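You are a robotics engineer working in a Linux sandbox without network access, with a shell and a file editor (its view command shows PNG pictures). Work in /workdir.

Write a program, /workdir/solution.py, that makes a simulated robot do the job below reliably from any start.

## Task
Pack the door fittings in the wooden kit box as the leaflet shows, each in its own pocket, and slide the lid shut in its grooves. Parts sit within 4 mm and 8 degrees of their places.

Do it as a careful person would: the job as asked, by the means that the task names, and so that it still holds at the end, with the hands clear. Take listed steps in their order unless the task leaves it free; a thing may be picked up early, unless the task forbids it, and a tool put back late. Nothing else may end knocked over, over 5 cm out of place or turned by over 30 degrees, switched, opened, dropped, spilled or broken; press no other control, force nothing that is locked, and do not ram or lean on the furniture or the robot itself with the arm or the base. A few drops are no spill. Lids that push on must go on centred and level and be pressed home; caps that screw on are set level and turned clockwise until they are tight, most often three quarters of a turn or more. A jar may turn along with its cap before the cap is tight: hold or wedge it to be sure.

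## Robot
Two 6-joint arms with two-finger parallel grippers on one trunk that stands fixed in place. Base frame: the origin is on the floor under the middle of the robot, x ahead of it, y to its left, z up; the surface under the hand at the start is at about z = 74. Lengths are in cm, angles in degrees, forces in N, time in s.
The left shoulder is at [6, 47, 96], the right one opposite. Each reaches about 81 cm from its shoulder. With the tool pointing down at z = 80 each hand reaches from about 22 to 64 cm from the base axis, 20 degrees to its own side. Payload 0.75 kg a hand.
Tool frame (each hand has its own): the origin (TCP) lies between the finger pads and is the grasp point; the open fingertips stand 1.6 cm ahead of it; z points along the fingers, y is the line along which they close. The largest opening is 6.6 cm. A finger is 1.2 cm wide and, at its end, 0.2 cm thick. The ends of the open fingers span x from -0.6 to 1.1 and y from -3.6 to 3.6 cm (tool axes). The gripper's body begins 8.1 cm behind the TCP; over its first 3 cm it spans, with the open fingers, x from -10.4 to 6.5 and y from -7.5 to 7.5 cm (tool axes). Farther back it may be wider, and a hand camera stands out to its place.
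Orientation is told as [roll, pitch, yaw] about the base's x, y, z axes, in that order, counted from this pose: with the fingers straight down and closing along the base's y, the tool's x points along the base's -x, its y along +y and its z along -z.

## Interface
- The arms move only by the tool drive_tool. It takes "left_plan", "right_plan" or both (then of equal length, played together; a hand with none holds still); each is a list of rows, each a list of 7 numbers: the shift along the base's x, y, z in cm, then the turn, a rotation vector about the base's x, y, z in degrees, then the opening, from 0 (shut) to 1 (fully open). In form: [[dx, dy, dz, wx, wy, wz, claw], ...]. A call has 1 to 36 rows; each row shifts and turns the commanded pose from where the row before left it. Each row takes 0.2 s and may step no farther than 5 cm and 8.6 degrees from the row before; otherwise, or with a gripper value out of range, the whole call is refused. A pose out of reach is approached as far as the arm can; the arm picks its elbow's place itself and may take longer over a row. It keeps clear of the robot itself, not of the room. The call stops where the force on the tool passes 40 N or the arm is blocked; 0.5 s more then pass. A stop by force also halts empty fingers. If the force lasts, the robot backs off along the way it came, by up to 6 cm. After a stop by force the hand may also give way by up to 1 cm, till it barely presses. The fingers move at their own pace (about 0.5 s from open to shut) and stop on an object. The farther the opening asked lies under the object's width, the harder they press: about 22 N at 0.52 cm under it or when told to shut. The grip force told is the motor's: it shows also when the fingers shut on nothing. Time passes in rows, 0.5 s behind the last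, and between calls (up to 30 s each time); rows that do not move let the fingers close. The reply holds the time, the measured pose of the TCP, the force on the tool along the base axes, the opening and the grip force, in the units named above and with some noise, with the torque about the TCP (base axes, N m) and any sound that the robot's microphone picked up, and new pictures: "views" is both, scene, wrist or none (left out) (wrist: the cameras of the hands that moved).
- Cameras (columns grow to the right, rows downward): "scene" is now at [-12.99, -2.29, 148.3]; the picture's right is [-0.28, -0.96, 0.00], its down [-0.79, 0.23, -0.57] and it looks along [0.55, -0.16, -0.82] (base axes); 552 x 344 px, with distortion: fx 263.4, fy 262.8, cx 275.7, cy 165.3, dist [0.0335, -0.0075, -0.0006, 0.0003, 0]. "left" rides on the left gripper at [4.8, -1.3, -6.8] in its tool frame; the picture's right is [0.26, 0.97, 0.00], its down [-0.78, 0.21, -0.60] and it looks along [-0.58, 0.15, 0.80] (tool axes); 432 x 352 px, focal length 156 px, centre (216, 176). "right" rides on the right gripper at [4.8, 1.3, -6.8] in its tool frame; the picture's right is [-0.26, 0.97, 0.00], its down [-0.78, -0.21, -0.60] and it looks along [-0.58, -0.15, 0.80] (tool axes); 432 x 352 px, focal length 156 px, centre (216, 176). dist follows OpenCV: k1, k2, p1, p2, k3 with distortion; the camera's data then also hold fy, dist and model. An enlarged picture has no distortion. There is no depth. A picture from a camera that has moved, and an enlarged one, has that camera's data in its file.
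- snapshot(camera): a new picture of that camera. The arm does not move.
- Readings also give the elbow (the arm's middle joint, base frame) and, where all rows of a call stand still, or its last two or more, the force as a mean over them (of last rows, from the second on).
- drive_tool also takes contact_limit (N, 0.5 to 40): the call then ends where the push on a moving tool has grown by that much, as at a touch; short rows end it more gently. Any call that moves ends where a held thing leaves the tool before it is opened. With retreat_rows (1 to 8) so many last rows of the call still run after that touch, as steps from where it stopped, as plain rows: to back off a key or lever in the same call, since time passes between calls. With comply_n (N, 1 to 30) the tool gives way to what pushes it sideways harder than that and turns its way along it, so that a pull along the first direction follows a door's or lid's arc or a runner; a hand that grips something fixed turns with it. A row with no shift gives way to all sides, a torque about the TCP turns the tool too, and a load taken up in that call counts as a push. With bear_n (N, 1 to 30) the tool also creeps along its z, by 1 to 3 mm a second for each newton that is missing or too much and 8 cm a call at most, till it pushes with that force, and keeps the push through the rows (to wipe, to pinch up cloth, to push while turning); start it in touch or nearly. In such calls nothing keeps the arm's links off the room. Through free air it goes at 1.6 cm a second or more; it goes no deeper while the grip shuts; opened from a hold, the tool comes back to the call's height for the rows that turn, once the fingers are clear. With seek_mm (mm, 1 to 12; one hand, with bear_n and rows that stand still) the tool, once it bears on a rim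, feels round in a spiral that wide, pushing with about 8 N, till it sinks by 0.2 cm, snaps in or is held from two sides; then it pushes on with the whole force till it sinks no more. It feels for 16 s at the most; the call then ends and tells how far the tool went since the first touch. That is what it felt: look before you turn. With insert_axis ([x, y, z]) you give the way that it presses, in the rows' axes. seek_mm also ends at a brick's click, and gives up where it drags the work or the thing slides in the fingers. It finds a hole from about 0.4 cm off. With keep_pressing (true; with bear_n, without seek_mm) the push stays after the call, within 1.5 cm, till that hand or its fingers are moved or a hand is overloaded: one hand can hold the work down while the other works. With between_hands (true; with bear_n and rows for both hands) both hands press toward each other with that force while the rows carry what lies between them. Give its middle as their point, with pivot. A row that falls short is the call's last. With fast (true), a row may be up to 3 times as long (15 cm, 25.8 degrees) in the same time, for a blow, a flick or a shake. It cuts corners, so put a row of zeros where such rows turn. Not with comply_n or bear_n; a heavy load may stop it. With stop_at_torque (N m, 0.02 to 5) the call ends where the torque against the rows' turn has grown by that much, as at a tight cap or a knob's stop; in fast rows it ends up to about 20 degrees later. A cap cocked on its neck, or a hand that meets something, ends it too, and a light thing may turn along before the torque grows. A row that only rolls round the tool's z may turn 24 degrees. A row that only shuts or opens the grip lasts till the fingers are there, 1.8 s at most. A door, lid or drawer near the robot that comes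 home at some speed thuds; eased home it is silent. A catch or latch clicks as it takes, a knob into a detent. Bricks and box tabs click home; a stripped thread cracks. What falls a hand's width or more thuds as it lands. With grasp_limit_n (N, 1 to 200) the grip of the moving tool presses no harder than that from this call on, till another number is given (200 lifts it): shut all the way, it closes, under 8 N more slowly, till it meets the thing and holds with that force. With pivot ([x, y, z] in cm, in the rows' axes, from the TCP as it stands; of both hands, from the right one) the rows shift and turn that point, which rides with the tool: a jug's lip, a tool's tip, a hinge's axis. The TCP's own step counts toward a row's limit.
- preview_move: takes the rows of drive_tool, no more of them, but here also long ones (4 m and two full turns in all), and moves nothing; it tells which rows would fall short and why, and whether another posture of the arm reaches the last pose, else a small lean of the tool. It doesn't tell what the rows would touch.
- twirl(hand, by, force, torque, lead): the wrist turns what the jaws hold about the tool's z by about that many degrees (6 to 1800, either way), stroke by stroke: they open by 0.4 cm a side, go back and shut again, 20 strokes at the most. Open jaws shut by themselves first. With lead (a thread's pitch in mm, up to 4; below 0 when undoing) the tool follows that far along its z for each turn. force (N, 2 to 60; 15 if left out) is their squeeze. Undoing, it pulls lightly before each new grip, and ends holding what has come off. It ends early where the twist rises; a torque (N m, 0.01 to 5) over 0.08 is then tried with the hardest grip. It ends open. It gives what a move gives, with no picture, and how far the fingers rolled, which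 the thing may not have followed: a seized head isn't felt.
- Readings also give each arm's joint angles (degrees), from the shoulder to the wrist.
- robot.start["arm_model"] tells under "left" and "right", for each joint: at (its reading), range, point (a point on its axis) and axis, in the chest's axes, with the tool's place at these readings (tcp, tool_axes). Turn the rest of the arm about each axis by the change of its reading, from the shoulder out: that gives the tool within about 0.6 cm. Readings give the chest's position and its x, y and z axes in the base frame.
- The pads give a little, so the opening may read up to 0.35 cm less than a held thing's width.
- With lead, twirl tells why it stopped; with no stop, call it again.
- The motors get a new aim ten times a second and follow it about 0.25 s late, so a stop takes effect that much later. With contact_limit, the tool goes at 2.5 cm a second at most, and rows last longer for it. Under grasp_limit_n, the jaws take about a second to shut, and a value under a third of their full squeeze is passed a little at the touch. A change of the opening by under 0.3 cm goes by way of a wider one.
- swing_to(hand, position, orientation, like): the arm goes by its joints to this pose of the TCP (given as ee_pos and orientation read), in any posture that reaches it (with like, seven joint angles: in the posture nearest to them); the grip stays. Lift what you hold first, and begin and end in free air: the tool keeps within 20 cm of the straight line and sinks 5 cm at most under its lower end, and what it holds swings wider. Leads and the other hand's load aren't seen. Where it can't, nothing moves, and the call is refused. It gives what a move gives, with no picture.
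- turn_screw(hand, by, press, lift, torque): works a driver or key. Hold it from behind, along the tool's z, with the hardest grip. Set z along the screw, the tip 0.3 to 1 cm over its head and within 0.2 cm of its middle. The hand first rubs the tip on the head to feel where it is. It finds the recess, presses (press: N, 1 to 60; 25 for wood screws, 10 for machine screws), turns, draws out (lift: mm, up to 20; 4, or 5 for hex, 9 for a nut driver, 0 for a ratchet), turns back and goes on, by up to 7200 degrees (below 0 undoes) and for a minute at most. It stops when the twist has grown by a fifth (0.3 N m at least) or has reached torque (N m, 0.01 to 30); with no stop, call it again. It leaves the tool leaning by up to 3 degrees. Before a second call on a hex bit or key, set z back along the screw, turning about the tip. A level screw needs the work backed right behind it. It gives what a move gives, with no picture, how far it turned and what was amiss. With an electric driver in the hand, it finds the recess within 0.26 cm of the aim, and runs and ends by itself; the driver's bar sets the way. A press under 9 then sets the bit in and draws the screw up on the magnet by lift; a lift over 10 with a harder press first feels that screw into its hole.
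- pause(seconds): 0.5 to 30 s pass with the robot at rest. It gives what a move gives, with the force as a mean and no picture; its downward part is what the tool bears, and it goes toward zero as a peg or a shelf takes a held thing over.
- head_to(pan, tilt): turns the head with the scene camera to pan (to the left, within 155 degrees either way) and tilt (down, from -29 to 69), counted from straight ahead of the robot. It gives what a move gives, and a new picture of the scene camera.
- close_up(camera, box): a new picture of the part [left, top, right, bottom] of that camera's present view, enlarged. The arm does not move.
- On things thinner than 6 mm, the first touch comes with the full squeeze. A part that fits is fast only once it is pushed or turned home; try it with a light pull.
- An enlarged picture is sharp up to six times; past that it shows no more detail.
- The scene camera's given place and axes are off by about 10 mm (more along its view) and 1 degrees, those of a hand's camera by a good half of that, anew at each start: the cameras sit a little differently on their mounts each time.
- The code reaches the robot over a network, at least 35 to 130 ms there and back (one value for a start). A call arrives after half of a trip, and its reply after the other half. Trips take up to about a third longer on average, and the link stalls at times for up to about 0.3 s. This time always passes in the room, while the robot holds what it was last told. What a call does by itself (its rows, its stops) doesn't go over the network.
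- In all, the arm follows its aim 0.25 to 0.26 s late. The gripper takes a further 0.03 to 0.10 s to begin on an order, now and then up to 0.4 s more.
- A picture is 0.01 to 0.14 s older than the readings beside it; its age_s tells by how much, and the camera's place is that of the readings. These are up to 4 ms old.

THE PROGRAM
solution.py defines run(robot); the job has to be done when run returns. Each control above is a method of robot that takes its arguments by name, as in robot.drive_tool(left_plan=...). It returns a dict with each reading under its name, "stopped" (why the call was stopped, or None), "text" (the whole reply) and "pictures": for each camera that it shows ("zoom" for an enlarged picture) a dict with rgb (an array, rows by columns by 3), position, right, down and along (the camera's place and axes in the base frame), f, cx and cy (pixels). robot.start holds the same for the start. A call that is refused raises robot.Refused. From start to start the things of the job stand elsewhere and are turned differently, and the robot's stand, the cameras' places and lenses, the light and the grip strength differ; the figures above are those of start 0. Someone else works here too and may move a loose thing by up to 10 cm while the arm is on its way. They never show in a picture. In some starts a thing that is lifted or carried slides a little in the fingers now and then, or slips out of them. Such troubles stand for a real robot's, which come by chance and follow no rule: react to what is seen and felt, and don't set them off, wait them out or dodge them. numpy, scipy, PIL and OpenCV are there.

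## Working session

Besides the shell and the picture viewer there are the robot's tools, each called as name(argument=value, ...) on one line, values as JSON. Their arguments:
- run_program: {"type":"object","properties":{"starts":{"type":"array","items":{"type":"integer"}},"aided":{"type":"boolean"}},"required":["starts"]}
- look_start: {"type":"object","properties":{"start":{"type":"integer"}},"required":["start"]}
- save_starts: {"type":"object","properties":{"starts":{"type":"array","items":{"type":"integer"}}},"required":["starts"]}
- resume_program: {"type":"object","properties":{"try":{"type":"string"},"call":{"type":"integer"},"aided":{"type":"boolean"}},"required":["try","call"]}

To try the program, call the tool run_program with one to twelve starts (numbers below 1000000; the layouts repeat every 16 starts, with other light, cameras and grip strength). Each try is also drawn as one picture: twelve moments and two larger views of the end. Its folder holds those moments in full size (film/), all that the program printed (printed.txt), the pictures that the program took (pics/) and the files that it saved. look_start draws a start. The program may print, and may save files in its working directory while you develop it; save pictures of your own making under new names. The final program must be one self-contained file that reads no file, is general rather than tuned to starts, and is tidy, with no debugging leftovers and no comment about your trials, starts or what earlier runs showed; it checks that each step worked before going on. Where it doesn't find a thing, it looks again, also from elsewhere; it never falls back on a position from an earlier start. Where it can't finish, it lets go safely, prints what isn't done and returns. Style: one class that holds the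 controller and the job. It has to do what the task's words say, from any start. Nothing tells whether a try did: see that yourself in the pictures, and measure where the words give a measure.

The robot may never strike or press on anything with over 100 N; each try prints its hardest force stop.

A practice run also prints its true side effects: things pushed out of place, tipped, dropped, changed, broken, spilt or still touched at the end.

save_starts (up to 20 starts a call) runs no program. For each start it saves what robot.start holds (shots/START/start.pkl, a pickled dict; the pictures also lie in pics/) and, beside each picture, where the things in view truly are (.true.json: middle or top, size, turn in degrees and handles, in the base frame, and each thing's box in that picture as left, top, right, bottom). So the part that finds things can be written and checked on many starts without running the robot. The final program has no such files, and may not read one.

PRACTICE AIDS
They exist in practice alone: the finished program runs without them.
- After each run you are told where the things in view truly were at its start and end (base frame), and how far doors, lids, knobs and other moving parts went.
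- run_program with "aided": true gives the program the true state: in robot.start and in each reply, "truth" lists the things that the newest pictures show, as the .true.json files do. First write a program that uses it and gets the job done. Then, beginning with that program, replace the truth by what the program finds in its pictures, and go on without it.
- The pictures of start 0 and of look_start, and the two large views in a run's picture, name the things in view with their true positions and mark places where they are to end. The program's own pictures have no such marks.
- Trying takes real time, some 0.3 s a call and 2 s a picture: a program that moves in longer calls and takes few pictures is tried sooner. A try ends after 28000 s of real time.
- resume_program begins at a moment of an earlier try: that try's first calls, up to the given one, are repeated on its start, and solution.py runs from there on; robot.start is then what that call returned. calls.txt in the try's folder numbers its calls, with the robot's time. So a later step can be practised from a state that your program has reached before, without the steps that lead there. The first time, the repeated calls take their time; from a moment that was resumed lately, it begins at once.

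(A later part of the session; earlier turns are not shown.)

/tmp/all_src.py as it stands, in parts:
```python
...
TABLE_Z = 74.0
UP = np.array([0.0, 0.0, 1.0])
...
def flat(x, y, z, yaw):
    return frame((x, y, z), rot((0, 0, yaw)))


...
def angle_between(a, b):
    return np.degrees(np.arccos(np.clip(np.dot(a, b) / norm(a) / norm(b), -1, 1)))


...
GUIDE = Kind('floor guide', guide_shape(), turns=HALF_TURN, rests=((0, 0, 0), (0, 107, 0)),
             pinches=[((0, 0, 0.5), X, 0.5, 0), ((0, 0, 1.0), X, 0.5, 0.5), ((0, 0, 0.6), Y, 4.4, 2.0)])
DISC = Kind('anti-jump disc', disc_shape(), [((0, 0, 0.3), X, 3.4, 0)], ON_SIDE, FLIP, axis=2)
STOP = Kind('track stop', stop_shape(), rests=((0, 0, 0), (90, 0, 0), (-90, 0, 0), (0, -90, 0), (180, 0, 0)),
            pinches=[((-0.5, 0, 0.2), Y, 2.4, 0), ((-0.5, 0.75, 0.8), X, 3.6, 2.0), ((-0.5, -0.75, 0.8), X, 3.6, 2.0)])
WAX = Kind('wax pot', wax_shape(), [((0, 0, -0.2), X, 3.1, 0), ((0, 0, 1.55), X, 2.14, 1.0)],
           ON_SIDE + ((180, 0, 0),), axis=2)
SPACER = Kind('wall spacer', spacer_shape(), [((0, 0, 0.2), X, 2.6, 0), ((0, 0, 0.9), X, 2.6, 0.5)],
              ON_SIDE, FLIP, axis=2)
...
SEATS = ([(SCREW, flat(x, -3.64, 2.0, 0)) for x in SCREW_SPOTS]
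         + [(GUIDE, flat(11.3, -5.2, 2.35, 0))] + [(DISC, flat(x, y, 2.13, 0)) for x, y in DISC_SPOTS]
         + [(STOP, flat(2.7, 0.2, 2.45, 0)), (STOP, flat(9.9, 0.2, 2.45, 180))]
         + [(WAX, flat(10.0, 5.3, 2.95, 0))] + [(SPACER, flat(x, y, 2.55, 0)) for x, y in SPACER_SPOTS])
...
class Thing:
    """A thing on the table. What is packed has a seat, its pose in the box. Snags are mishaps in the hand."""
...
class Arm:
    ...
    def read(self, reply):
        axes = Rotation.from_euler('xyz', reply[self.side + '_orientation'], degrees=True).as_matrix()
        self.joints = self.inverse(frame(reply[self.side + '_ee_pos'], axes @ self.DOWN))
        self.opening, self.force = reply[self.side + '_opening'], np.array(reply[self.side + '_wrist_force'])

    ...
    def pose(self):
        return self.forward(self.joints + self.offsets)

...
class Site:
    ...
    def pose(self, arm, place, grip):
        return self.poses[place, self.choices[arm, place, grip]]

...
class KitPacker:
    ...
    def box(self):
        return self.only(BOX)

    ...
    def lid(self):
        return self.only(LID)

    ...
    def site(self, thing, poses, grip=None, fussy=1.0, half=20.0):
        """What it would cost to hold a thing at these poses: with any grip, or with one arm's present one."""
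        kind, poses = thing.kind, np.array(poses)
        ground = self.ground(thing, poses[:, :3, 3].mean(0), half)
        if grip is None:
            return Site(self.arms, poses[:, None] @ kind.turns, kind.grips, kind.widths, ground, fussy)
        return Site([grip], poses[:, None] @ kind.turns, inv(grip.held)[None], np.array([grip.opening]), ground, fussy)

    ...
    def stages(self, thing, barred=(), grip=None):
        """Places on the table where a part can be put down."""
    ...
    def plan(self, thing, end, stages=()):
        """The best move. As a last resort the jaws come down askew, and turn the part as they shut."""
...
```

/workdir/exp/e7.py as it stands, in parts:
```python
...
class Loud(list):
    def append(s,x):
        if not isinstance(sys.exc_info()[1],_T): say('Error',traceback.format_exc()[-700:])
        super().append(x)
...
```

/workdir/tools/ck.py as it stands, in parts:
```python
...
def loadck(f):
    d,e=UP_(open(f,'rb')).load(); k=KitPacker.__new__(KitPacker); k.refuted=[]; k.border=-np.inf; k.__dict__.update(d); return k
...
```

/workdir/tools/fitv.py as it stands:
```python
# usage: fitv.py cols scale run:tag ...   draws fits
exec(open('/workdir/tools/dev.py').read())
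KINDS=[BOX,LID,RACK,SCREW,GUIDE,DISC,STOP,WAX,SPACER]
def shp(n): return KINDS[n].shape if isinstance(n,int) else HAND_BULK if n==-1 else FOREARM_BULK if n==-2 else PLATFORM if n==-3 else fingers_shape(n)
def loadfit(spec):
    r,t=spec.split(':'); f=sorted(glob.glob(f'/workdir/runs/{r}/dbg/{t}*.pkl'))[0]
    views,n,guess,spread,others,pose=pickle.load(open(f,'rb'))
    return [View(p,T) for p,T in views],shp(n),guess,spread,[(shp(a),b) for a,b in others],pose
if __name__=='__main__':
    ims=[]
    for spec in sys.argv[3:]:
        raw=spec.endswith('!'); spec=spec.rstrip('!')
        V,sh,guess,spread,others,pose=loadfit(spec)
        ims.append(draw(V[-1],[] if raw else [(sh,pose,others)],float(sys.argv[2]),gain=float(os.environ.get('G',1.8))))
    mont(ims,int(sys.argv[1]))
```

```bash
cd /workdir && cat src/f_planning.py src/k_job.py
```

```text
# ---------------------------------------------------------------- planning

class Chart:
    """Values on a grid of the table; rows run along x and columns along y."""

    def __init__(self, low, high, cell, value):
        self.low, self.cell = np.array(low, float), cell
        self.values = np.full(np.ceil((np.array(high) - self.low) / cell).astype(int), value, np.float32)

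    def cells(self, points):
        cells = ((np.asarray(points)[..., :2] - self.low) / self.cell).astype(int)
        return tuple(np.clip(cells[..., k], 0, self.values.shape[k] - 1) for k in (0, 1))

    def at(self, points):
        return self.values[self.cells(points)]

    def with_values(self, values):
        chart = Chart(self.low, self.low, self.cell, 0)
        chart.values = values
        return chart

    def spots(self):
        return self.low + self.cell * (np.moveaxis(np.indices(self.values.shape), 0, -1) + 0.5)


class Ground(Chart):
    """The heights of all that stands round a place, to tell how much room a hand would have."""
    MARGINS = np.array([0.1, 0.25, 0.45, 0.7, 1.1])

    def __init__(self, things, clutter, middle, half=20.0, cell=0.1):
        super().__init__(middle[:2] - half, middle[:2] + half, cell, 0)
        spots = self.spots()
        self.values[:] = clutter.at(spots)
        for thing in things:
            for piece in thing.kind.shape.pieces:
                rows, columns = self.cells(carry(thing.pose, piece.corners))
                part = np.s_[rows.min():rows.max() + 1, columns.min():columns.max() + 1]
                tops = piece.tops(thing.pose, spots[part].reshape(-1, 2))
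                self.values[part] = np.maximum(self.values[part], tops.reshape(spots[part].shape[:2]))
        self.grown = [cv2.dilate(self.values, cv2.getStructuringElement(cv2.MORPH_ELLIPSE, (size, size)))
                      for size in 2 * np.round(self.MARGINS / cell).astype(int) + 1]

    def room(self, tools, openings):
        """The margin that the hand keeps at each of many poses; zero where it would hit something."""
        rooms = np.zeros(len(tools))
        for first in range(0, len(tools), 400):
            some = np.s_[first:first + 400]
            points = hand_at(openings[some]) @ tools[some, :3, :3].transpose(0, 2, 1) + tools[some, None, :3, 3]
            cells = self.cells(points)
            for margin, heights in zip(self.MARGINS, self.grown):
                rooms[some][(points[..., 2] > heights[cells] - 0.2).all(1)] = margin
        return rooms

    def lift(self, points):
        """How far points must rise to clear everything below and beside them."""
        return (self.grown[-1][self.cells(points)] - points[:, 2]).max()


class Site:
    """Places where a thing may be, and what each grip would cost there with each arm.

    poses holds one row for each place, of poses that all count as the same.
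    A grip costs more where it is like one of the shunned poses of the tool.
    """

    def __init__(self, arms, poses, grips, widths, ground, fussy=1.0, shunned=()):
        tools = poses[:, :, None] @ grips
        tilt = np.degrees(np.arccos(np.clip(-tools[..., 2, 2], -1, 1)))
        roll = np.degrees(np.arcsin(np.minimum(np.abs(tools[..., 2, 1]), 1)))
        usable = (tilt < 62) & (roll < 38)
        strains = np.full((len(arms),) + usable.shape, np.inf)
        strains[:, usable] = [arm.strain(tools[usable]) for arm in arms]
        usable &= strains.min(0) < 1
        rooms = np.zeros(usable.shape)
        rooms[usable] = ground.room(tools[usable], np.broadcast_to(widths, usable.shape)[usable] + SLACK)
        turns = np.array([turned_by(tools, arm.pose) for arm in arms])
        costs = (4 * strains ** 2 + 20 * np.maximum(fussy * (strains - 0.6) - 0.2, 0) + fussy * (tilt / 25) ** 2
                 + (roll / 18) ** 2 + 0.4 * (1 - np.cos(np.radians(turns))) + 0.6 / np.maximum(rooms, 0.01) - 0.5)
        for tool in shunned:
            costs += 5 * ((norm(tools[..., :3, 3] - tool[:3, 3]) < 3) & (turned_by(tools, tool) < 25))
        costs[(strains >= 1) | (rooms == 0)] = np.inf
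        self.poses, self.widths, self.rooms = poses, widths, rooms
        self.choices, self.costs = costs.argmin(2), costs.min(2)

    def pose(self, arm, place, grip):
        return self.poses[place, self.choices[arm, place, grip]]

    def room(self, arm, place, grip):
        return self.rooms[place, self.choices[arm, place, grip], grip]


class Move:
    """The first leg of the cheapest way from a start to an end, by way of stages where a thing is gripped anew."""
    REGRIP = 7.0

    def __init__(self, arms, kind, start, end, stages=()):
        sites = [end] + list(stages)
        costs = np.concatenate([site.costs for site in sites], 1)
        places = [(site, place) for site in sites for place in range(len(site.poses))]
        staged = np.array([site is not end for site, _ in places])
        onward = np.where(staged, np.inf, 0.0)
        for _ in range(4 if stages else 0):
            by_grip = (costs + onward[:, None]).min(1, keepdims=True) + kind.costs
            onward = np.where(staged, (costs + by_grip).min((0, 2)) + self.REGRIP, 0.0)
        total = start.costs + kind.costs + costs + onward[:, None]
        arm, place, grip = np.unravel_index(total.argmin(), total.shape)
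        site, place = places[place]
        self.cost, self.arm, self.final = total.min(), arms[arm], site is end
        self.grip, self.width = kind.grips[grip], kind.widths[grip]
        self.start, self.goal = start.pose(arm, 0, grip), site.pose(arm, place, grip)
        spare = start.room(arm, 0, grip) * (0.4 if abs((self.start @ self.grip)[2, 1]) > 0.1 else 1.0)
        self.opening = min(start.widths[grip] + SLACK + spare, 6.6)

    # ------------------------------------------------------------ making room

    def gaps(self, area):
        """How far each thing on the table, but the box, lies outside an area."""
        def outside(points, others):
            hull = cv2.convexHull(others[:, :2].astype(np.float32))
            return -max(cv2.pointPolygonTest(hull, point, True) for point in points[:, :2].tolist())

        return {thing: min(outside(thing.corners, area), outside(area, thing.corners))
                for thing in self.things if thing.kind is not BOX and thing.seat is None}

    def station(self, x, best_y, movable=()):
        """Where the box should stand at a distance from the robot, and the ground that it sweeps on its way."""
        box, stations = self.box, []
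        for y in box.place[1] + np.arange(-20.0, 14.1):
            goal = flat(x, y, TABLE_Z, 90 * np.sign(yaw_of(box.pose)))
            swept = np.vstack([carry(box.pose, block(-14.6, 14.6, -9, 9, 0, 1)),
                               carry(goal, block(-15, 15, -9.4, 9.4, 0, 1))])
            cost = (y - best_y) ** 2 / 16
            for thing, room in self.gaps(swept).items():
                if thing.kind.small:
                    cost += np.clip(2 - room, 0, 1.5) + 3 * (room < 0.6)
                elif thing not in movable:
                    cost += np.clip(2 - room, 0, 1.5) + 100 * (room < -0.5)
            stations.append((cost, goal, swept))
        return min(stations, key=lambda station: station[0])[1:]

    def packing_station(self):
        """The station at which both arms reach into the box."""
        xs = np.arange(10, 60, 0.25)
        x = xs[self.inland().at(np.c_[xs, 0 * xs + self.box.place[1]]) > 8.5][0]
        return self.station(max(x, 35.0), -2 * np.sign(yaw_of(self.box.pose)), [self.lid] * (self.stand is None))

    def lid_propped(self):
        return self.lid.place[2] > TABLE_Z + 0.4

    def under_lid(self, thing):
        return (np.abs(carry(inv(self.lid.pose), thing.place) + 5 * UP) < (15.5, 10, 5)).all()

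    def lid_spot(self, barred):
        """The pose in which the lid lies safely on the table, outside an area and with few parts in its way."""
        parts = [part for part in self.things if part.kind.small and part.seat is None and not self.under_lid(part)]
        room, inland = self.elbow_room(parts + [self.lid], [barred]), self.inland()
        board = np.stack(np.meshgrid(np.linspace(-14.4, 14.4, 21), np.linspace(-8.9, 8.9, 13), 0), -1).reshape(-1, 3)
        middles = np.stack(np.meshgrid(np.arange(26, 48, 0.5), np.arange(-62, -15, 0.5), TABLE_Z), -1).reshape(-1, 3)
        middles, spots = middles[inland.at(middles) > 5], []
        for yaw in range(-180, 0, 6):
            axes = rot((0, 0, yaw))
            gaps = room.at(middles[:, None] + board @ axes.T).min(1)
            costs = (1.5 * np.maximum(2 - gaps, 0) + 100 * (gaps < 0.8) + abs(yaw + 90) / 90
                     + 0.7 * np.maximum(8 - inland.at(middles), 0)
                     + 0.5 * np.maximum(self.border - 12 - middles[:, 1], 0))
            for part in parts:
                gaps = norm(np.maximum(np.abs((part.place - middles) @ axes)[:, :2] - (14.45, 8.9), 0))
                costs += np.clip(part.kind.radius + 2.5 - gaps, 0, 1.7) + 2 * (gaps < part.kind.radius + 0.8)
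            spots.append((costs.min(), flat(*middles[costs.argmin()], yaw)))
        cost, spot = min(spots, key=lambda spot: spot[0])
        if cost > 100:
            raise Trouble('there is no room for the lid')
        return spot

    def shift_box(self, goal):
        """Slides the box over the table by its nearer wall, aiming a little beyond the goal since the arm gives."""
        for attempt in range(5):
            miss = gap(goal, self.box.pose)
            if (np.abs(miss[[0, 1, 5]]) < (1.5, 2.5, 3.5 + 1.5 * attempt)).all():
                return
            give = np.array([0.5, 0.5, 0, 0, 0, 5 if norm(miss[:2]) < 4 else 0])
            beyond = nudged(goal, np.clip(miss, -give, give))
            arm = self.take(self.box, self.site(self.box, [goal], half=32)).arm
            self.follow(arm, self.line(arm, shifted(beyond @ inv(arm.held), 0.1 * UP), 1.5), free=False)
            self.let_go(arm, look=True)
            self.move_box(self.box.pose)
            self.find_box(arm, self.look(arm), 3)
        raise Trouble('the box does not come along')

    def make_room(self):
        """Moves the parts that are in the way, sets the lid aside and draws the box within reach of both arms."""
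        for _ in range(10):
            station, swept = self.packing_station()
            aside = self.gaps(swept)[self.lid] > (0.3 if self.stand is None else -0.5) and not self.lid_propped()
            spot = self.lid.pose if aside else self.lid_spot(swept)
            areas = [swept, carry(spot, LID.shape.corners)]
            blockers = [thing for area in areas[:2 - aside] for thing, room in self.gaps(area).items()
                        if thing.kind.small and room < 0.6 and not self.under_lid(thing)]
            if blockers:
                self.move_aside(blockers[0], areas)
            elif not aside:
                move = self.take(self.lid, self.site(self.lid, [spot], half=32))
                self.set_down(move.arm, move.goal)
            else:
                self.shift_box(station)
                self.stand = station
                return self.survey()
        raise Trouble('there is no room to draw the box near')

    # ------------------------------------------------------------ packing

    def find_box(self, arm, wide, doubt=1.0):
        """The box as a hand's camera sees it."""
        seen = self.sight(arm, self.box, wide, doubt)
        self.move_box(seen)
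        return seen

    def aim_at(self, arm, seat, doubt=0.3):
        """Looks at the box and the load. Returns the tool's pose for the part seated, and the height to let go at."""
        thing, wide = arm.load, self.look(arm)
        seen = self.find_box(arm, wide, doubt)
        self.check_grip(arm, wide)
        goals, lifts = self.box.pose @ seat @ thing.kind.turns, (0.0, 0.15, 0.3, 0.45)
        goals = goals[turned_by(goals, thing.pose) < turned_by(goals, thing.pose).min() + 20]
        site = Site([arm], np.array([[shifted(goal, lift * UP) for goal in goals] for lift in lifts]),
                    inv(arm.held)[None], np.array([arm.opening]), self.ground(thing, goals[0, :3, 3], 16))
        usable = np.flatnonzero(np.isfinite(site.costs[0, :, 0]))
        if not len(usable):
            raise Trouble(f'the {thing.kind.name} lies badly in the fingers')
        lift = lifts[usable[0]]
        return seen @ inv(self.box.pose) @ shifted(site.pose(0, usable[0], 0), -lift * UP) @ inv(arm.held), lift

    def hover(self, arm, tool, height):
        """Brings the tool down to a height over a pose, and takes a picture."""
        low = shifted(tool, UP * height)
        start = shifted(arm.pose, UP * max(low[2, 3] + 0.7 - arm.pose[2, 3], 0))
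        above = arm.drawn_in(shifted(low, UP * (start[2, 3] - low[2, 3])))
        legs = [self.line(arm, start, 1.5)] if start[2, 3] > arm.pose[2, 3] else []
        self.follow(arm, np.vstack(legs + [self.line(arm, above, 2.0, start), self.line(arm, low, 1.2, above)]),
                    look=True)

    def sink(self, arm, tool, rim, lowest):
        """Lowers the load from just over the rim, in steps so short that it never presses hard. Tells if it got in."""
        over = shifted(tool, UP * (rim + 0.15))
        path = [self.line(arm, over, 0.8), self.line(arm, shifted(over, -0.45 * UP), 0.6, over)]
        self.follow(arm, np.vstack(path), free=False)
        before, height = rim + 0.04, arm.pose[2, 3] - tool[2, 3]
        if arm.load.kind is SCREW:
            self.shove(arm, -0.55 * UP)
            self.rub_in(arm)
            return arm.pose[2, 3] - tool[2, 3] < lowest + 0.3
        while before - height > 0.12 and height > lowest + 0.15:
            self.shove(arm, -UP * min(0.35 if height > rim - 0.25 else 0.6, height - lowest + 0.12))
            before, height = height, arm.pose[2, 3] - tool[2, 3]
        return height < min(lowest + 0.3, rim - 0.4)

    def rub_in(self, arm):
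        """Slides a screw to and fro in its slot with a light push, so that its head drops into the pocket."""
        along = unit((arm.pose @ arm.held)[:3, 1] * [1, 1, 0])
        poses = [arm.pose] + [shifted(arm.pose, way * along - 0.35 * UP) for way in (-0.5, 0.55, -0.05)]
        self.follow(arm, np.vstack([self.line(arm, b, 0.4, a) for a, b in zip(poses, poses[1:])]), free=False)

    @staticmethod
    def sits(kind, pose, seat, lift=0.0):
        """Whether a part at a pose in the box is down in its pocket."""
        top, due = (carry(each, kind.shape.corners)[:, 2].max() for each in (pose, seat))
        return top < due + lift + 0.4 and norm(pose[:2, 3] - seat[:2, 3]) < 0.4

    def insert(self, arm, seat, goal):
        """Lowers the load into its pocket. Where it lands on the rim, it is lifted and aimed anew."""
        thing = arm.load
        rim = FOAM_TOP - carry(seat, thing.kind.shape.corners)[:, 2].min()
        self.travel(arm, self.aloft(arm, goal @ inv(arm.held)), look=True)
        tool, lift = self.aim_at(arm, seat, 1.0)
        belief = Chart((-0.3, -0.3), (0.3, 0.3), 0.02, 0)
        spots = belief.spots()
        belief.values = 1 / (1 + (norm(spots) / 0.12) ** 2) ** 2
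        for _ in range(6 if thing.kind is SCREW else 14):
            chances = ndimage.gaussian_filter(belief.values, 4)
            offset = np.r_[spots[np.unravel_index(chances.argmax(), chances.shape)], 0]
            self.hover(arm, shifted(tool, offset), rim + 0.35)
            tool, lift = self.aim_at(arm, seat)
            if self.sink(arm, shifted(tool, offset), rim, lift):
                wide = self.look(arm)
                seen = self.find_box(arm, wide, 0.6)
                self.check_grip(arm, wide)
                if self.sits(thing.kind, inv(seen) @ thing.pose, seat, lift):
                    return
                self.hover(arm, arm.pose, rim + 0.8)
                tool, lift = self.aim_at(arm, seat)
            else:
                landed = (arm.pose @ arm.held)[:2, 3] - (tool @ arm.held)[:2, 3]
                belief.values *= 1 - 0.7 * np.exp(-(norm(spots - landed) / 0.07) ** 2)
        raise Trouble(f'the {thing.kind.name} does not find its pocket')

    def side_view(self, arm, seat):
        """The tool's pose, swung about a screw's slot till a head that rides on the rim would show beside it."""
        slot = self.box.pose @ seat
        aside, _, above = carry(inv(slot), arm.camera[:3, 3])
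        swings = np.array((28, -28) if seat[0, 3] > SCREW_SPOTS[0] else (28,)) - heading((above, aside))
        tools = [self.aloft(arm, slot @ frame(axes=rot((0, swing, 0))) @ inv(slot) @ arm.pose) for swing in swings]
        return arm.drawn_in(min(tools, key=arm.strain))

    @staticmethod
    def judge_screw(view, due, others, leeway):
        """Fits a screw in its slot, with its head on either rim, and on the foam. Tells if it shows where it is due."""
        fits = []
        for along, up, pitch, sizes in ((0, 0, 0, (0.06, 0.06, 0.08, 1, 0.01, 1)),
                                        (-0.3, 0.32, -5.5, (0.08, 0.25, 0.08, 1, 0.01, 2)),
                                        (0.3, 0.3, -4.5, (0.08, 0.25, 0.08, 1, 0.01, 2)),
                                        (0, 0.62, -2.2, (0.5, 0.5, 0.1, 1.5, 0.01, 5))):
            guess = due @ frame((0, along, up), rot((pitch, 0, 0)))
            fits.append(Fit([view], SCREW.shape, guess, spread_about(guess, guess, sizes), others))
        best = max(fits, key=lambda fit: fit.share)
        eye, ends = carry(inv(due), view.pose[:3, 3]), np.array([(0, -3, 0), (0, 3, 0)])
        rays = carry(inv(due) @ best.pose, ends) - eye
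        misses = np.abs(eye - rays * eye[2] / rays[:, 2:] - ends)
        return best, (misses < leeway * np.array([0.2, 0.27, 1])).all() and best.share < fits[0].share + 0.13 * leeway

    def inspect(self, arm, thing, seat):
        """Measures how a part lies in the box, and takes note of whether it is in its seat."""
        kind = thing.kind
        if kind is SCREW:
            self.travel(arm, self.side_view(arm, seat), opening=6.6, look=True)
        wide = self.look(arm)
        seen = self.find_box(arm, wide, 0.7)
        correction, due = seen @ inv(self.box.pose), seen @ seat
        view = self.look_closer(arm, wide, due[:3, 3], 2.2 if kind is SCREW else 3)
        others = self.backdrop(arm, thing, correction)
        if kind is SCREW:
            fit, seated = self.judge_screw(view, due, others, 1 + 0.15 * max(thing.snags - 1, 0))
        else:
            free = np.r_[np.ones(3), np.arange(3) != kind.axis] + 0.01
            fit = self.match(view, kind, due, [spread_about(due, due, free * sizes) for sizes in (
                (0.06, 0.06, 0.08, 1, 1, 1), (0.3, 0.3, 0.6, 12, 12, 4))], others, lead=0.2)
            seated = self.sits(kind, inv(seen) @ fit.pose, seat)
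        thing.seat, thing.pose = None, inv(correction) @ fit.pose
        if fit.share < (0.3 if kind.shape.shiny else 0.42):
            self.miss(thing, thing.place)
            raise Trouble(f'the {kind.name} is not in its pocket')
        if seated:
            thing.seat, thing.pose = seat, self.box.pose @ seat
        thing.snags += not seated

    def astray(self):
        """The parts that lie in the box but not in their pockets."""
        return [thing for thing in self.things if thing.kind.small and thing.seat is None
                and (np.abs(carry(inv(self.box.pose), thing.place)[:2]) < (14.5, 9)).all()]

    def next_part(self, kind, end):
        """The part of a kind to be packed next: one that lies astray in the box, or else the handiest."""
        if not any(thing.kind is kind and thing.seat is None for thing in self.things):
            self.search(kind)
        loose = [thing for thing in self.things if thing.kind is kind and thing.seat is None]
        if not loose:
            self.refuted.clear()
            raise Trouble(f'no further {kind.name} is to be found')
        astray = [thing for thing in self.astray() if thing.kind is kind]
        return min(astray or loose, key=lambda thing: self.plan(thing, end).cost)

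    def pack(self, kind, seat):
        """Puts one part in its pocket."""
        for _ in range(8):
            if any(thing.seat is seat for thing in self.things):
                return
            if (np.abs(gap(self.stand, self.box.pose)[[0, 1, 5]]) > (2.5, 4, 8)).any():
                self.make_room()
            for thing in self.astray():
                if thing.kind is not kind:
                    self.move_aside(thing)
            end = self.site(Thing(kind, seat), [self.box.pose @ seat], fussy=2.0)
            thing = self.next_part(kind, end)
            end = self.site(thing, [self.box.pose @ seat], fussy=2.0 + 3 * thing.snags)
            stages = self.stages(thing) if self.plan(thing, end).cost > 1.5 * Move.REGRIP else ()
            move = self.take(thing, end, stages)
            arm = move.arm
            if move.final:
                self.insert(arm, seat, move.goal)
                self.let_go(arm, look=kind is not SCREW)
                self.inspect(arm, thing, seat)
            else:
                self.set_down(arm, move.goal)
        raise Trouble(f'the {kind.name} does not go into its pocket')

    def check_packing(self):
        """Looks into the box from the head, and with a hand's camera at each part that does not seem to be seated."""
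        for arm in self.arms:
            self.park(arm)
        view = self.watch(self.box.corners)
        self.measure(view, self.box, (0.7, 0.7, 0.01, 0.01, 0.01, 1.5))
        self.move_box(self.box.pose)
        for thing in [thing for thing in self.things if thing.seat is not None]:
            fit = Fit([view], thing.kind.shape, thing.pose, (0.07, 0.07, 0.07, 0.5, 0.5, 0.5), self.surroundings(thing))
            if fit.share < 0.55 or not self.sits(thing.kind, inv(self.box.pose) @ fit.pose, thing.seat):
                move = self.plan(thing, self.site(thing, [thing.pose]))
                self.park(self.other(move.arm))
                self.travel(move.arm, self.aloft(move.arm, move.start @ move.grip), opening=6.6, look=True)
                self.inspect(move.arm, thing, thing.seat)

    def empty_seats(self):
        return [(kind, seat) for kind, seat in SEATS if not any(thing.seat is seat for thing in self.things)]
```

```bash
cd /workdir && cat tools/cl.py tools/ck.py exp/dev.py exp/e7.py; tail -80 runs/039_start124/out.txt | cut -c1-200
```

```text
# cl.py run:ck:over ... -> top view with clutter (red low, magenta tall), table (green), things (cyan)
import sys; A=sys.argv[1:]; sys.argv=sys.argv[:1]
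exec(open('/workdir/tools/ck.py').read())
ims=[]
for a in A:
    r,c,o=a.split(':'); k=loadck(f'runs/{r}/dbg/ck{c}.pkl'); im,P=topimg(f'runs/{r}/dbg/over{o}.png',14,88,-100,54,.2); im=im.copy(); px=lambda p:(int((54-p[1])/.2),int((88-p[0])/.2))
    for m,col in ((k.clutter.at(P)>75,(0,0,255)),(k.clutter.at(P)>85,(255,0,255)),(k.table.at(P)>0,(0,255,0))):
        cv2.drawContours(im,cv2.findContours(m.astype(np.uint8),cv2.RETR_LIST,cv2.CHAIN_APPROX_NONE)[0],-1,col,1)
    for th in k.things: cv2.polylines(im,[cv2.convexHull(np.array([px(p) for p in th.corners]))],True,(255,255,0),1)
    ims.append(im)
mont(ims,min(len(ims),2))
__name__='x'
exec(open('/workdir/tools/fitv.py').read())
import io
class Loud(list): pass
class UP_(pickle.Unpickler):
    def persistent_load(s,p): return KINDS[p[1]] if p[0]=='k' else globals()[p[1]]
def loadck(f):
    d,e=UP_(open(f,'rb')).load(); k=KitPacker.__new__(KitPacker); k.refuted=[]; k.border=-np.inf; k.__dict__.update(d); return k
def topimg(f,x0=12,x1=85,y0=-105,y1=50,c=.125,z=74):
    p,pose=pickle.load(open(f[:-4]+'.pkl','rb')); p['rgb']=cv2.imread(f)[:,:,::-1]; v=View(p,pose)
    X_,Y_=np.meshgrid(np.arange(x1,x0,-c),np.arange(y1,y0,-c),indexing='ij'); P=np.dstack([X_,Y_,0*X_+z])
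    return (255*(v.sample(v.project(P),v.rgb)[:,:,::-1]/255)**.7).astype(np.uint8),P
if __name__=='x' and len(sys.argv)>1:
    k=loadck('runs/014_start6/dbg/ck30.pkl'); O=sorted(glob.glob('runs/014_start6/dbg/over*.png'),key=lambda f:int(f.split('over')[1][:-4]))
    a,P=topimg(O[1]); b,_=topimg(O[2]); m=k.clutter.at(P)>75; a=a.copy()
    cv2.drawContours(a,cv2.findContours(m.astype(np.uint8),cv2.RETR_LIST,cv2.CHAIN_APPROX_NONE)[0],-1,(0,0,255),1)
    cv2.drawContours(a,cv2.findContours((k.table.at(P)>0).astype(np.uint8),cv2.RETR_LIST,cv2.CHAIN_APPROX_NONE)[0],-1,(0,255,0),1)
    mont([a,b],1)
import sys, pickle, time, json, os, io, traceback
np.set_printoptions(suppress=True,precision=2,linewidth=190)
CFG=json.load(open('/workdir/dev.json'))
OUT=open('out.txt','w'); os.makedirs('dbg',exist_ok=True)
class Rec:
    def __init__(s,robot): s.r=robot; s.start=robot.start; s.Refused=robot.Refused; s.log=[]; s.n=0; s.last=robot.start; s.truth=robot.start.get('truth')
    def __getattr__(s,n):
        f=getattr(s.r,n)
        def g(**kw):
            r=f(**kw); s.n+=1; s.log.append((s.n,n,kw,{k:v for k,v in r.items() if k!='pictures'}))
            if 'left_ee_pos' in r: s.last=r
            if r.get('truth'): s.truth=r['truth']
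            if r['stopped']: say('  STOP',r['stopped'])
            return r
        return g
R=None
def say(*a): print(f"[{R.n} {R.last['t']:.0f}]",*a,file=OUT); OUT.flush()
KINDS=[BOX,LID,RACK,SCREW,GUIDE,DISC,STOP,WAX,SPACER]
class PK(pickle.Pickler):
    def persistent_id(s,o):
        if isinstance(o,Kind): return ('k',KINDS.index(o))
        if isinstance(o,type) and globals().get(o.__name__) is o and o.__module__==__name__: return ('c',o.__name__)
class UP_(pickle.Unpickler):
    def persistent_load(s,p): return KINDS[p[1]] if p[0]=='k' else globals()[p[1]]
def small(v): return dict({k:x for k,x in v.picture.items() if k!='rgb'},rgb=np.clip(v.rgb+.5,0,255).astype(np.uint8)),v.pose
_Fit=Fit; FITS=[0]
class Fit(_Fit):
    def __init__(s,views,shape,guess,spread,others=(),**kw):
        t0=time.process_time(); super().__init__(views,shape,guess,spread,others,**kw); FITS[0]+=1
        name=lambda sh:next((KINDS.index(k) for k in KINDS if k.shape is sh),None)
        n=name(shape); s.tag=f"{R.n:03d}_{FITS[0]:03d}_{'fingers' if n is None else KINDS[n].name.split()[-1]}"
        if CFG.get('fits',1) and tuple(views[0].size)==views[0].picture['rgb'].shape[1::-1] and views[0].size[0]<600 and sys._getframe(1).f_code.co_name!='fitted':
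            op=lambda sh:-1 if sh is HAND_BULK else -2 if sh is FOREARM_BULK else -3 if sh is PLATFORM else 2*sh.pieces[0].corners[:,1].min()
            pickle.dump(([small(v) for v in views],n if n is not None else float(op(shape)),guess,s.spread,[(name(sh) if name(sh) is not None else float(op(sh)),p) for sh,p in others],s.pose),open(f'dbg/{s.tag}.pkl','wb'))
            say('    fit',s.tag,f'{s.share:.2f}',s.found,gap(s.pose,guess))
def kind_of(t): return ([x for x in KINDS if x.name in t['name']]+[None])[0]
def slim(w):
    w=copy.copy(w); w.view=w.rgb=None; w.scene=[]; w.points=np.float32(w.points); w.values=np.uint8(w.values); w.light=None; return w
def checkpoint(k,*extra):
    PK(open(f'dbg/ck{R.n}.pkl','wb')).dump(({a:(slim(b) if a=='whole' else b) for a,b in k.__dict__.items() if a not in('robot','picture','setbacks','calibrate','make_room','rub_in')},extra)); say('CK',R.n,*[e for e in extra if isinstance(e,(str,int))])
def traced(name,show=None):
    f=getattr(KitPacker,name)
    def g(self,*a,**kw):
        r=f(self,*a,**kw)
        if show: say('  '+name,show(self,r,*a))
        return r
    setattr(KitPacker,name,g)
tilt=lambda T:int(angle_between(T[:3,2],-UP))
traced('grip',lambda s,r,arm,th,seen,m:f"{th.kind.name} at {th.place} {arm.side} cost {m.cost:.1f} tilt {tilt(arm.pose)} final {m.final} op {m.opening:.1f}->{arm.opening} held-plan {gap(arm.held,inv(m.grip))}")
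traced('settle',lambda s,r,arm,goal,*a:f"miss(tool) {gap(goal,arm.pose)[:3]@goal[:3,:3]} {gap(goal,arm.pose)[3:]}")
_ov=KitPacker.overview
def _overview(self,*a):
    v=_ov(self,*a); p,pose=small(v); cv2.imwrite(f'dbg/over{R.n}.png',p.pop('rgb')[:,:,::-1]); pickle.dump((p,pose),open(f'dbg/over{R.n}.pkl','wb')); return v
KitPacker.overview=_overview
def true_of(k,thing):
    T=[t for t in (R.truth or []) if kind_of(t) is thing.kind]
    return min(T,key=lambda t:norm(np.array(t['centre'])-thing.place)) if T else None
def report(k):
    o=[]
    for th in k.things:
        t=true_of(k,th)
        if t and th.seat is None:
            e=norm((th.place-t['centre'])[:2]); o.append(f"{th.kind.name.split()[-1]}:{e:.1f}"+(str(th.place) if e>1.5 else ''))
    say('stock',' '.join(o),'lacking',[(x.name,k.lacking(x)) for x in KINDS if k.lacking(x)])
def told_true(s,r,arm,th,seat,*a):
    t=true_of(s,th); bx=true_of(s,s.box); o=f"{th.kind.name} seated {th.seat is not None}"
    if t and bx: o+=f" TRUE {carry(inv(flat(*bx['centre'][:2],74,bx['yaw'])),t['centre'])-seat[:3,3]} yaw {wrap(t['yaw']-bx['yaw']):.0f} tilt {t['tilt']}"
    return o
traced('inspect',told_true)
traced('lid_spot',lambda s,r,*a:f"{r[:2,3]} {yaw_of(r):.0f} inland {s.inland().at(r[:3,3]):.1f} room {s.elbow_room([s.lid]).at(carry(r,LID.shape.corners)).min():.1f}")
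def told_lid(s,r,*a):
    t=true_of(s,s.lid); bx=true_of(s,s.box); L=s.lid_in_box(); o=f"nose {carry(L,(0,8.9,0))-(0,-9.4,LEDGE)} rot {rotvec(L)} box {s.box.place[:2]} {yaw_of(s.box.pose):.1f}"
    if t and bx: o+=f" TRUE {carry(inv(flat(*bx['centre'][:2],74,bx['yaw'])),t['centre'])+(0,18.3,-1.2-LEDGE)} {t['yaw']-bx['yaw']} {t['tilt']}"
    return o
traced('watch_lid',told_lid)
traced('set_down',lambda s,r,arm,goal:f"{goal[:3,3]} {yaw_of(goal):.0f}")
traced('search',lambda s,r,kind,*a:f"{kind.name} lacking {s.lacking(kind)}")
_T=Trouble
class Trouble(_T):
    def __init__(s,m):
        super().__init__(m); say('TROUBLE',m,'in',[f.name for f in traceback.extract_stack()[-5:-1]])
def blank(R):
    if not CFG.get('ck'): return KitPacker(R)
    k=KitPacker.__new__(KitPacker); k.robot=R; k.picture=None; k.setbacks=(Trouble,R.Refused,ValueError,IndexError,cv2.error); return k
def resume(k):
    d,extra=UP_(open(CFG['ck'],'rb')).load(); k.refuted=[]; k.shunned=[]; k.border=-np.inf; k.__dict__.update(d); [setattr(t,'snags',getattr(t,'snags',0)) for t in k.things]; [setattr(t,'seat',min((x for _,x in SEATS),key=lambda x:norm(x[:3,3]-t.seat[:3,3]))) for t in k.things if t.seat is not None and t.kind.small]; R.n=int(CFG['ck'].split('ck')[-1][:-4]); return extra
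def run(robot):
    global R
    R=Rec(robot); t0=time.time()
    try: main(R)
    except BaseException: say(traceback.format_exc()[-900:]); print('EXC',traceback.format_exc()[-150:])
    finally: pickle.dump(R.log,open('dbg/log.pkl','wb')); say('END real',round(time.time()-t0),'cpu',round(time.process_time()),'MB',__import__('resource').getrusage(0).ru_maxrss//1024)
def told_packing(s,r):
    bx=true_of(s,s.box); o=[]
    if not bx: return ''
    for kind,seat in SEATS:
        B=flat(*bx['centre'][:2],74,yaw_of(s.box.pose)); T=[t for t in R.truth if kind_of(t) is kind]
        if not T: o.append(kind.name+' unseen'); continue
        t=min(T,key=lambda t:norm(carry(inv(B),t['centre'])-seat[:3,3])); e=carry(inv(B),t['centre'])-seat[:3,3]
        if norm(e)>.3 or t['tilt']>5: o.append(f"{kind.name} {e} tilt {t['tilt']}")
    return f"empty {len(s.empty_seats())} TRUE-OFF {o}"
traced('check_packing',told_packing)
_sink=KitPacker.sink
def sink(s,arm,tool,rim,lowest):
    h=gap(arm.pose,tool); n=R.n; r=_sink(s,arm,tool,rim,lowest); t=true_of(s,arm.load); bx=true_of(s,s.box)
    say('  sink',arm.load.kind.name.split()[-1],r,R.n-n,'hover',h[:2],'end',gap(arm.pose,tool),f'rim {rim:.2f} lift {lowest}',[round(l[3][arm.side+'_ee_pos'][2]-R.last[arm.side+'_ee_pos'][2],2) for l in R.log[n-R.n:-1]] if R.n>n+1 else [],'Fz',arm.force[2],'tilt',t and t['tilt']); return r
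KitPacker.sink=sink
_sits=KitPacker.sits
def sits(kind,pose,seat,*a):
    r=_sits(kind,pose,seat,*a); j=1 if kind is SCREW else 2; say('  sits',r,pose[:3,3]-seat[:3,3],int(wrap(angle_between(pose[:3,j],seat[:3,j]),180))); return r
KitPacker.sits=staticmethod(sits)

traced('plan_drag',lambda s,r,arm,th:f"{r[0][:3,3]} tilt {tilt(r[0])} way {carry(r[1],th.place)-th.place} {rotvec(r[1])}")
traced('drag',lambda s,r,arm,th:f"{th.kind.name} {th.place}")
traced('free_up',lambda s,r,th:f"{th.kind.name} {th.place}")
traced('recover',lambda s,r:report(s) or '')
_pack=KitPacker.pack
def pack(s,kind,seat):
    if not s.missed and not any(a.load for a in s.arms): checkpoint(s,'pack')
    return _pack(s,kind,seat)
KitPacker.pack=pack
_cl=KitPacker.close_lid
def close_lid(s):
    if not s.missed and not any(a.load for a in s.arms): checkpoint(s,'lid')
    return _cl(s)
KitPacker.close_lid=close_lid
_mr=KitPacker.make_room
def make_room(s):
    if s.stand is None and not s.missed and not any(a.load for a in s.arms): report(s); checkpoint(s,'room')
    return _mr(s)
KitPacker.make_room=make_room
class Loud(list):
    def append(s,x):
        if not isinstance(sys.exc_info()[1],_T): say('Error',traceback.format_exc()[-700:])
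        super().append(x)
def main(R):
    k=blank(R)
    if CFG.get('ck'):
        k.stand=k.stuck=None
        stage=resume(k)[0]; k.upset=False; k.mishaps=[]
        k.calibrate=lambda:None
        if stage!='room': 
            k.stand=k.box.pose if k.stand is None else k.stand
            first=[1]; mr=k.make_room
            k.make_room=lambda:first.pop() if first else mr()
    k.mishaps=Loud()
    if k.work(): say('DONE')
    else: k.give_up(); say('GAVE UP')
_ins=KitPacker.insert; SPOILT=set()
def insert(s,arm,seat,goal):
    i=round((seat[0,3]+11.8)/2.8)
    if not (CFG.get('spoil') and arm.load.kind is SCREW and i in (0,2,3) and i not in SPOILT): return _ins(s,arm,seat,goal)
    SPOILT.add(i); say('SPOIL',i)
    s.travel(arm,s.aloft(arm,goal@inv(arm.held)),look=True); tool,lift=s.aim_at(arm,seat,1.0)
    off=s.box.pose[:3,1]*(.3 if i==2 else -.35); s.hover(arm,shifted(tool,off),1.06); tool,lift=s.aim_at(arm,seat)
    s.rub_in=lambda arm:None; s.sink(arm,shifted(tool,off),.71,lift); del s.rub_in
KitPacker.insert=insert
# practice of recoveries: let things fall on purpose
RNG=[None]; DROPS=dict(CFG.get('drop',{}))
def rng():
    if RNG[0] is None: RNG[0]=np.random.default_rng(int(abs(R.start['left_ee_pos'][0])*1000))
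    return RNG[0]
def fall(s,arm,xy,turn=0):
    th=arm.load; tool=nudged(arm.pose,np.r_[np.array(xy)-(arm.pose@arm.held)[:2,3],0,0,0,turn])
    s.travel(arm,arm.drawn_in(s.aloft(arm,tool))); say('DROP',th.kind.name,(arm.pose@arm.held)[:3,3])
    s.set_opening(arm,4.5); arm.load=None; s.miss(th,arm.pose[:3,3]); raise Trouble('dropped on purpose')
_sd=KitPacker.set_down
def set_down(s,arm,goal):
    if arm.load.kind is LID and DROPS.get('lid',0)>0:
        DROPS['lid']-=1; r=rng(); near=[t for t in s.things if t.kind.small and t.place[1]<0 and t.place[0]<56]
        if r.random()<.55 or not near: xy=s.box.place[:2]+(r.uniform(-14,-5),r.uniform(-20,-2))
        else: xy=near[r.integers(len(near))].place[:2]+r.uniform(-6,6,2)
        fall(s,arm,(max(xy[0],36),max(xy[1],-30)),r.uniform(-20,20))
    return _sd(s,arm,goal)
KitPacker.set_down=set_down
_tl=KitPacker.thread_lid
def thread_lid(s,arm):
    if DROPS.get('close',0)>0:
        DROPS['close']-=1; r=rng(); fall(s,arm,s.lid.place[:2]*0+(arm.pose@arm.held)[:2,3]+(r.uniform(3,16),r.uniform(-6,2)),r.uniform(-10,10))
    return _tl(s,arm)
KitPacker.thread_lid=thread_lid
_ins2=KitPacker.insert
def insert(s,arm,seat,goal):
    if arm is s.right and DROPS.get('part',0)>0 and rng().random()<.5:
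        DROPS['part']-=1; fall(s,arm,carry(s.lid.pose,(rng().uniform(-9,9),rng().uniform(-5,5),0))[:2])
    return _ins2(s,arm,seat,goal)
KitPacker.insert=insert
_aim=KitPacker.aim_at
def aim_at(s,arm,seat,doubt=.3):
    try: return _aim(s,arm,seat,doubt)
    except _T: checkpoint(s,'aim',arm.side,seat); raise
KitPacker.aim_at=aim_at
[774 1725]     fit 774_1932_screw 0.87 98 [-0.03  0.05 -0.02 -0.    0.07  0.09]
[774 1725]   sits True [-0.05 -0.04 -0.02] 0
[774 1725]     fit 774_1933_disc 1.00 113 [ 0.03  0.06  0.01 -0.05 -0.01 -0.02]
[774 1725]   sits True [-0.06  0.02  0.01] 0
[774 1725]     fit 774_1934_spacer 0.82 98 [ 0.04  0.05  0.02 -0.03  0.04 -0.  ]
[774 1725]   sits True [-0.05  0.03  0.02] 0
[774 1725]     fit 774_1935_screw 0.90 106 [-0.04  0.06 -0.03 -0.01  0.09  0.32]
[774 1725]   sits True [-0.05 -0.05 -0.03] 0
[774 1725]     fit 774_1936_pot 0.86 173 [-0.04  0.01 -0.03 -0.05 -0.01 -0.01]
[774 1725]   sits True [-0.01 -0.04 -0.03] 0
[774 1725]     fit 774_1937_stop 0.99 147 [-0.05 -0.02 -0.03 -0.05  0.01  0.15]
[774 1725]   sits True [ 0.02 -0.05 -0.03] 0
[774 1725]     fit 774_1938_screw 0.95 107 [-0.04 -0.02 -0.03  0.01  0.04  0.26]
[774 1725]   sits True [ 0.02 -0.04 -0.03] 0
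[774 1725]     fit 774_1939_stop 0.98 125 [-0.03 -0.01 -0.02  0.08 -0.1   0.04]
[774 1725]   sits True [ 0.02 -0.03 -0.02] 0
[774 1725]     fit 774_1940_disc 0.99 118 [-0.06 -0.03 -0.04 -0.02  0.02  0.05]
[774 1725]   sits True [ 0.03 -0.05 -0.04] 0
[774 1725]     fit 774_1941_screw 0.78 101 [ 0.02 -0.02  0.02  0.02 -0.04  0.13]
[774 1725]   sits True [0.02 0.03 0.02] 0
[774 1725]   check_packing empty 1 TRUE-OFF ['coach screw [ 0.09 -0.05  0.  ] tilt 10', 'floor guide [20.46 11.85 -1.55] tilt 107']
[774 1725] CK 774 pack
[774 1725] TROUBLE there is no way to grip the floor guide in ['persist', 'pack', 'pack', 'take']
[778 1740]     fit 778_1942_guide 0.48 72 [-0.02  0.03  0.4   0.16  0.19 -0.09]
[778 1740]   plan_drag [ 40.66 -42.2   76.73] tilt 0 way [ 0.  -2.5  0. ] [0. 0. 0.]
[780 1746]   settle miss(tool) [-0.05 -0.07 -0.04] [ 0.14 -0.28  0.03]
[782 1751]   drag floor guide [ 40.32 -42.25  74.77]
[782 1751]   free_up floor guide [ 40.32 -42.25  74.77]
[783 1754]   search floor guide lacking 1
[789 1761]   search box lacking 0
[789 1761]   search lid lacking 0
[789 1761] stock lid:0.1 box:0.4 guide:0.3 lacking []
[789 1761]   recover 
[789 1761] CK 789 pack
[789 1761] TROUBLE there is no way to grip the floor guide in ['persist', 'pack', 'pack', 'take']
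[793 1782]     fit 793_2049_guide 0.43 67 [ 0.1   0.18  0.14  0.07 -0.13  0.3 ]
[793 1782]   free_up floor guide [ 40.81 -44.45  74.77]
[799 1790]   search box lacking 0
[799 1790]   search lid lacking 0
[799 1790] stock lid:0.1 box:0.4 guide:0.1 lacking []
[799 1790]   recover 
[799 1790] CK 799 pack
[799 1790] TROUBLE there is no way to grip the floor guide in ['persist', 'pack', 'pack', 'take']
[803 1800]     fit 803_2054_guide 0.41 62 [-0.05  0.3   0.07 -0.03 -0.02 -0.04]
[803 1800]   plan_drag [ 41.11 -44.12  76.73] tilt 0 way [ 0.  -2.5  0. ] [0. 0. 0.]
[805 1807]   settle miss(tool) [ 0.02  0.03 -0.12] [-0.09  0.21  0.24]
[807 1812]   drag floor guide [ 40.76 -44.14  74.77]
[807 1812]   free_up floor guide [ 40.76 -44.14  74.77]
[808 1814]   search floor guide lacking 1
[814 1824]   search box lacking 0
[814 1824]   search lid lacking 0
[814 1824] stock lid:0.1 box:0.4 guide:0.3 lacking []
[814 1824]   recover 
[814 1824] CK 814 pack
[814 1824] TROUBLE there is no way to grip the floor guide in ['persist', 'pack', 'pack', 'take']
[818 1845]     fit 818_2197_guide 0.52 79 [ 0.06  0.19  0.36  0.26 -0.03 -0.09]
[818 1845]   free_up floor guide [ 41.   -46.11  74.77]
[824 1852]   search box lacking 0
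[824 1852]   search lid lacking 0
[824 1852] stock lid:0.1 box:0.4 guide:0.1 lacking []
[824 1852]   recover 
[824 1852] CK 824 pack
[824 1852] TROUBLE there is no way to grip the floor guide in ['persist', 'pack', 'pack', 'take']
[828 1863]     fit 828_2202_guide 0.60 92 [0.   0.   0.38 0.35 0.01 0.09]
[828 1863]   plan_drag [ 41.35 -46.1   76.73] tilt 0 way [0.  2.5 0. ] [0. 0. 0.]
[831 1871]   settle miss(tool) [ 0.11 -0.02  0.04] [ 0.01 -0.09  0.09]
[833 1876]   drag floor guide [ 41.   -46.11  74.77]
[833 1876]   free_up floor guide [ 41.   -46.11  74.77]
[834 1878]   search floor guide lacking 0
[840 1886]   search box lacking 0
[840 1886]   search lid lacking 0
[840 1886] stock lid:0.1 box:0.4 guide:19.6[ 38.81 -26.3   75.37] lacking []
[840 1886]   recover 
[840 1886] CK 840 pack
[840 1886] TROUBLE there is no way to grip the floor guide in ['persist', 'pack', 'pack', 'take']
[844 1898]     fit 844_2227_guide 0.26 25 [ 0.13  1.58  0.1  -1.29  0.12  0.1 ]
[844 1898]     fit 844_2228_guide 0.14 8 [  0.21   0.99   0.32 -12.94   5.39  -4.33]
[844 1898] TROUBLE the floor guide is not where it was in ['g', 'free_up', 'examine', 'sight']
[847 1905] GAVE UP
[847 1905] END real 2702 cpu 444 MB 389
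```

```bash
cd /workdir && cat > tools/rests.py <<'E'
# rests.py run ck -> for each kind, rest, yaw, place: cost of plan with stages
import sys; A=sys.argv[1:]; sys.argv=sys.argv[:1]
exec(open('/workdir/tools/ck.py').read())
import time
k=loadck(f'runs/{A[0]}/dbg/ck{A[1]}.pkl'); k.shunned=[]
base=[t for t in k.things if not (t.kind.small and t.seat is None)]
print('box',k.box.place,'lid',k.lid.place)
places=eval(A[2]) if len(A)>2 else [(52,-20)]
kinds=eval(A[3]) if len(A)>3 else [GUIDE,STOP,WAX,SPACER,DISC]
for kind in kinds:
    seat=[s for kk,s in SEATS if kk is kind][0]
    for ri,rest in enumerate(kind.rests):
        if ri==0: continue
        for x,y in places:
            o=[]
            for yaw in range(0,360,45):
                th=Thing(kind,flat(x,y,TABLE_Z,yaw)@rest); k.things=[t for t in base if not (t.seat is not None and t.kind is kind)]+[th]
                t0=time.time(); end=k.site(th,[k.box.pose@seat],fussy=2.0); st=k.stages(th); m=k.plan(th,end,st)
                o.append(f"{m.cost:5.1f}{m.arm.side[0]}{'F' if m.final else int(angle_between(m.goal[:3,2],UP)) if np.isfinite(m.cost) else ''}")
            print(kind.name,ri,(x,y),' '.join(o),f'{time.time()-t0:.1f}s',flush=True)
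E
timeout 550 python3 tools/rests.py 039_start124 292 "[(52,-20)]"
```

```text
box [36.46 -9.97 74.  ] lid [ 29.75 -49.46  74.  ]
floor guide 1 (52, -20)   inflF   inflF   inflF   inflF   inflF   inflF   inflF   inflF 0.6s
track stop 1 (52, -20)  13.0rF  18.4r0  21.6r89  21.9r89  21.7r89  21.7r89  21.8r89  22.5r89 0.5s
track stop 2 (52, -20)  21.6r89  21.6r89  21.7r89  22.3r89  12.9rF  19.0r0  21.5r89  21.8r89 0.5s
track stop 3 (52, -20)  17.0r0  23.1r89  14.8r0  15.8r0  22.3r89  22.6r89  22.4r89  22.4r89 0.5s
track stop 4 (52, -20)   inflF   inflF   inflF   inflF   inflF   inflF   inflF   inflF 0.6s
wax pot 1 (52, -20)  11.1rF  12.2rF  18.3r89  18.5r89  17.9r89  18.1r89  17.5r0  18.6r89 0.7s
wax pot 2 (52, -20)   inflF   inflF   inflF   inflF   inflF   inflF   inflF   inflF 1.3s
wall spacer 1 (52, -20)  13.3rF  14.6rF  20.4r89  20.7r89  13.3rF  14.6rF  20.4r89  20.7r89 1.4s
anti-jump disc 1 (52, -20)  11.3rF  12.4rF  18.8r89  17.1rF  11.3rF  12.4rF  18.8r89  17.1rF 0.8s
```

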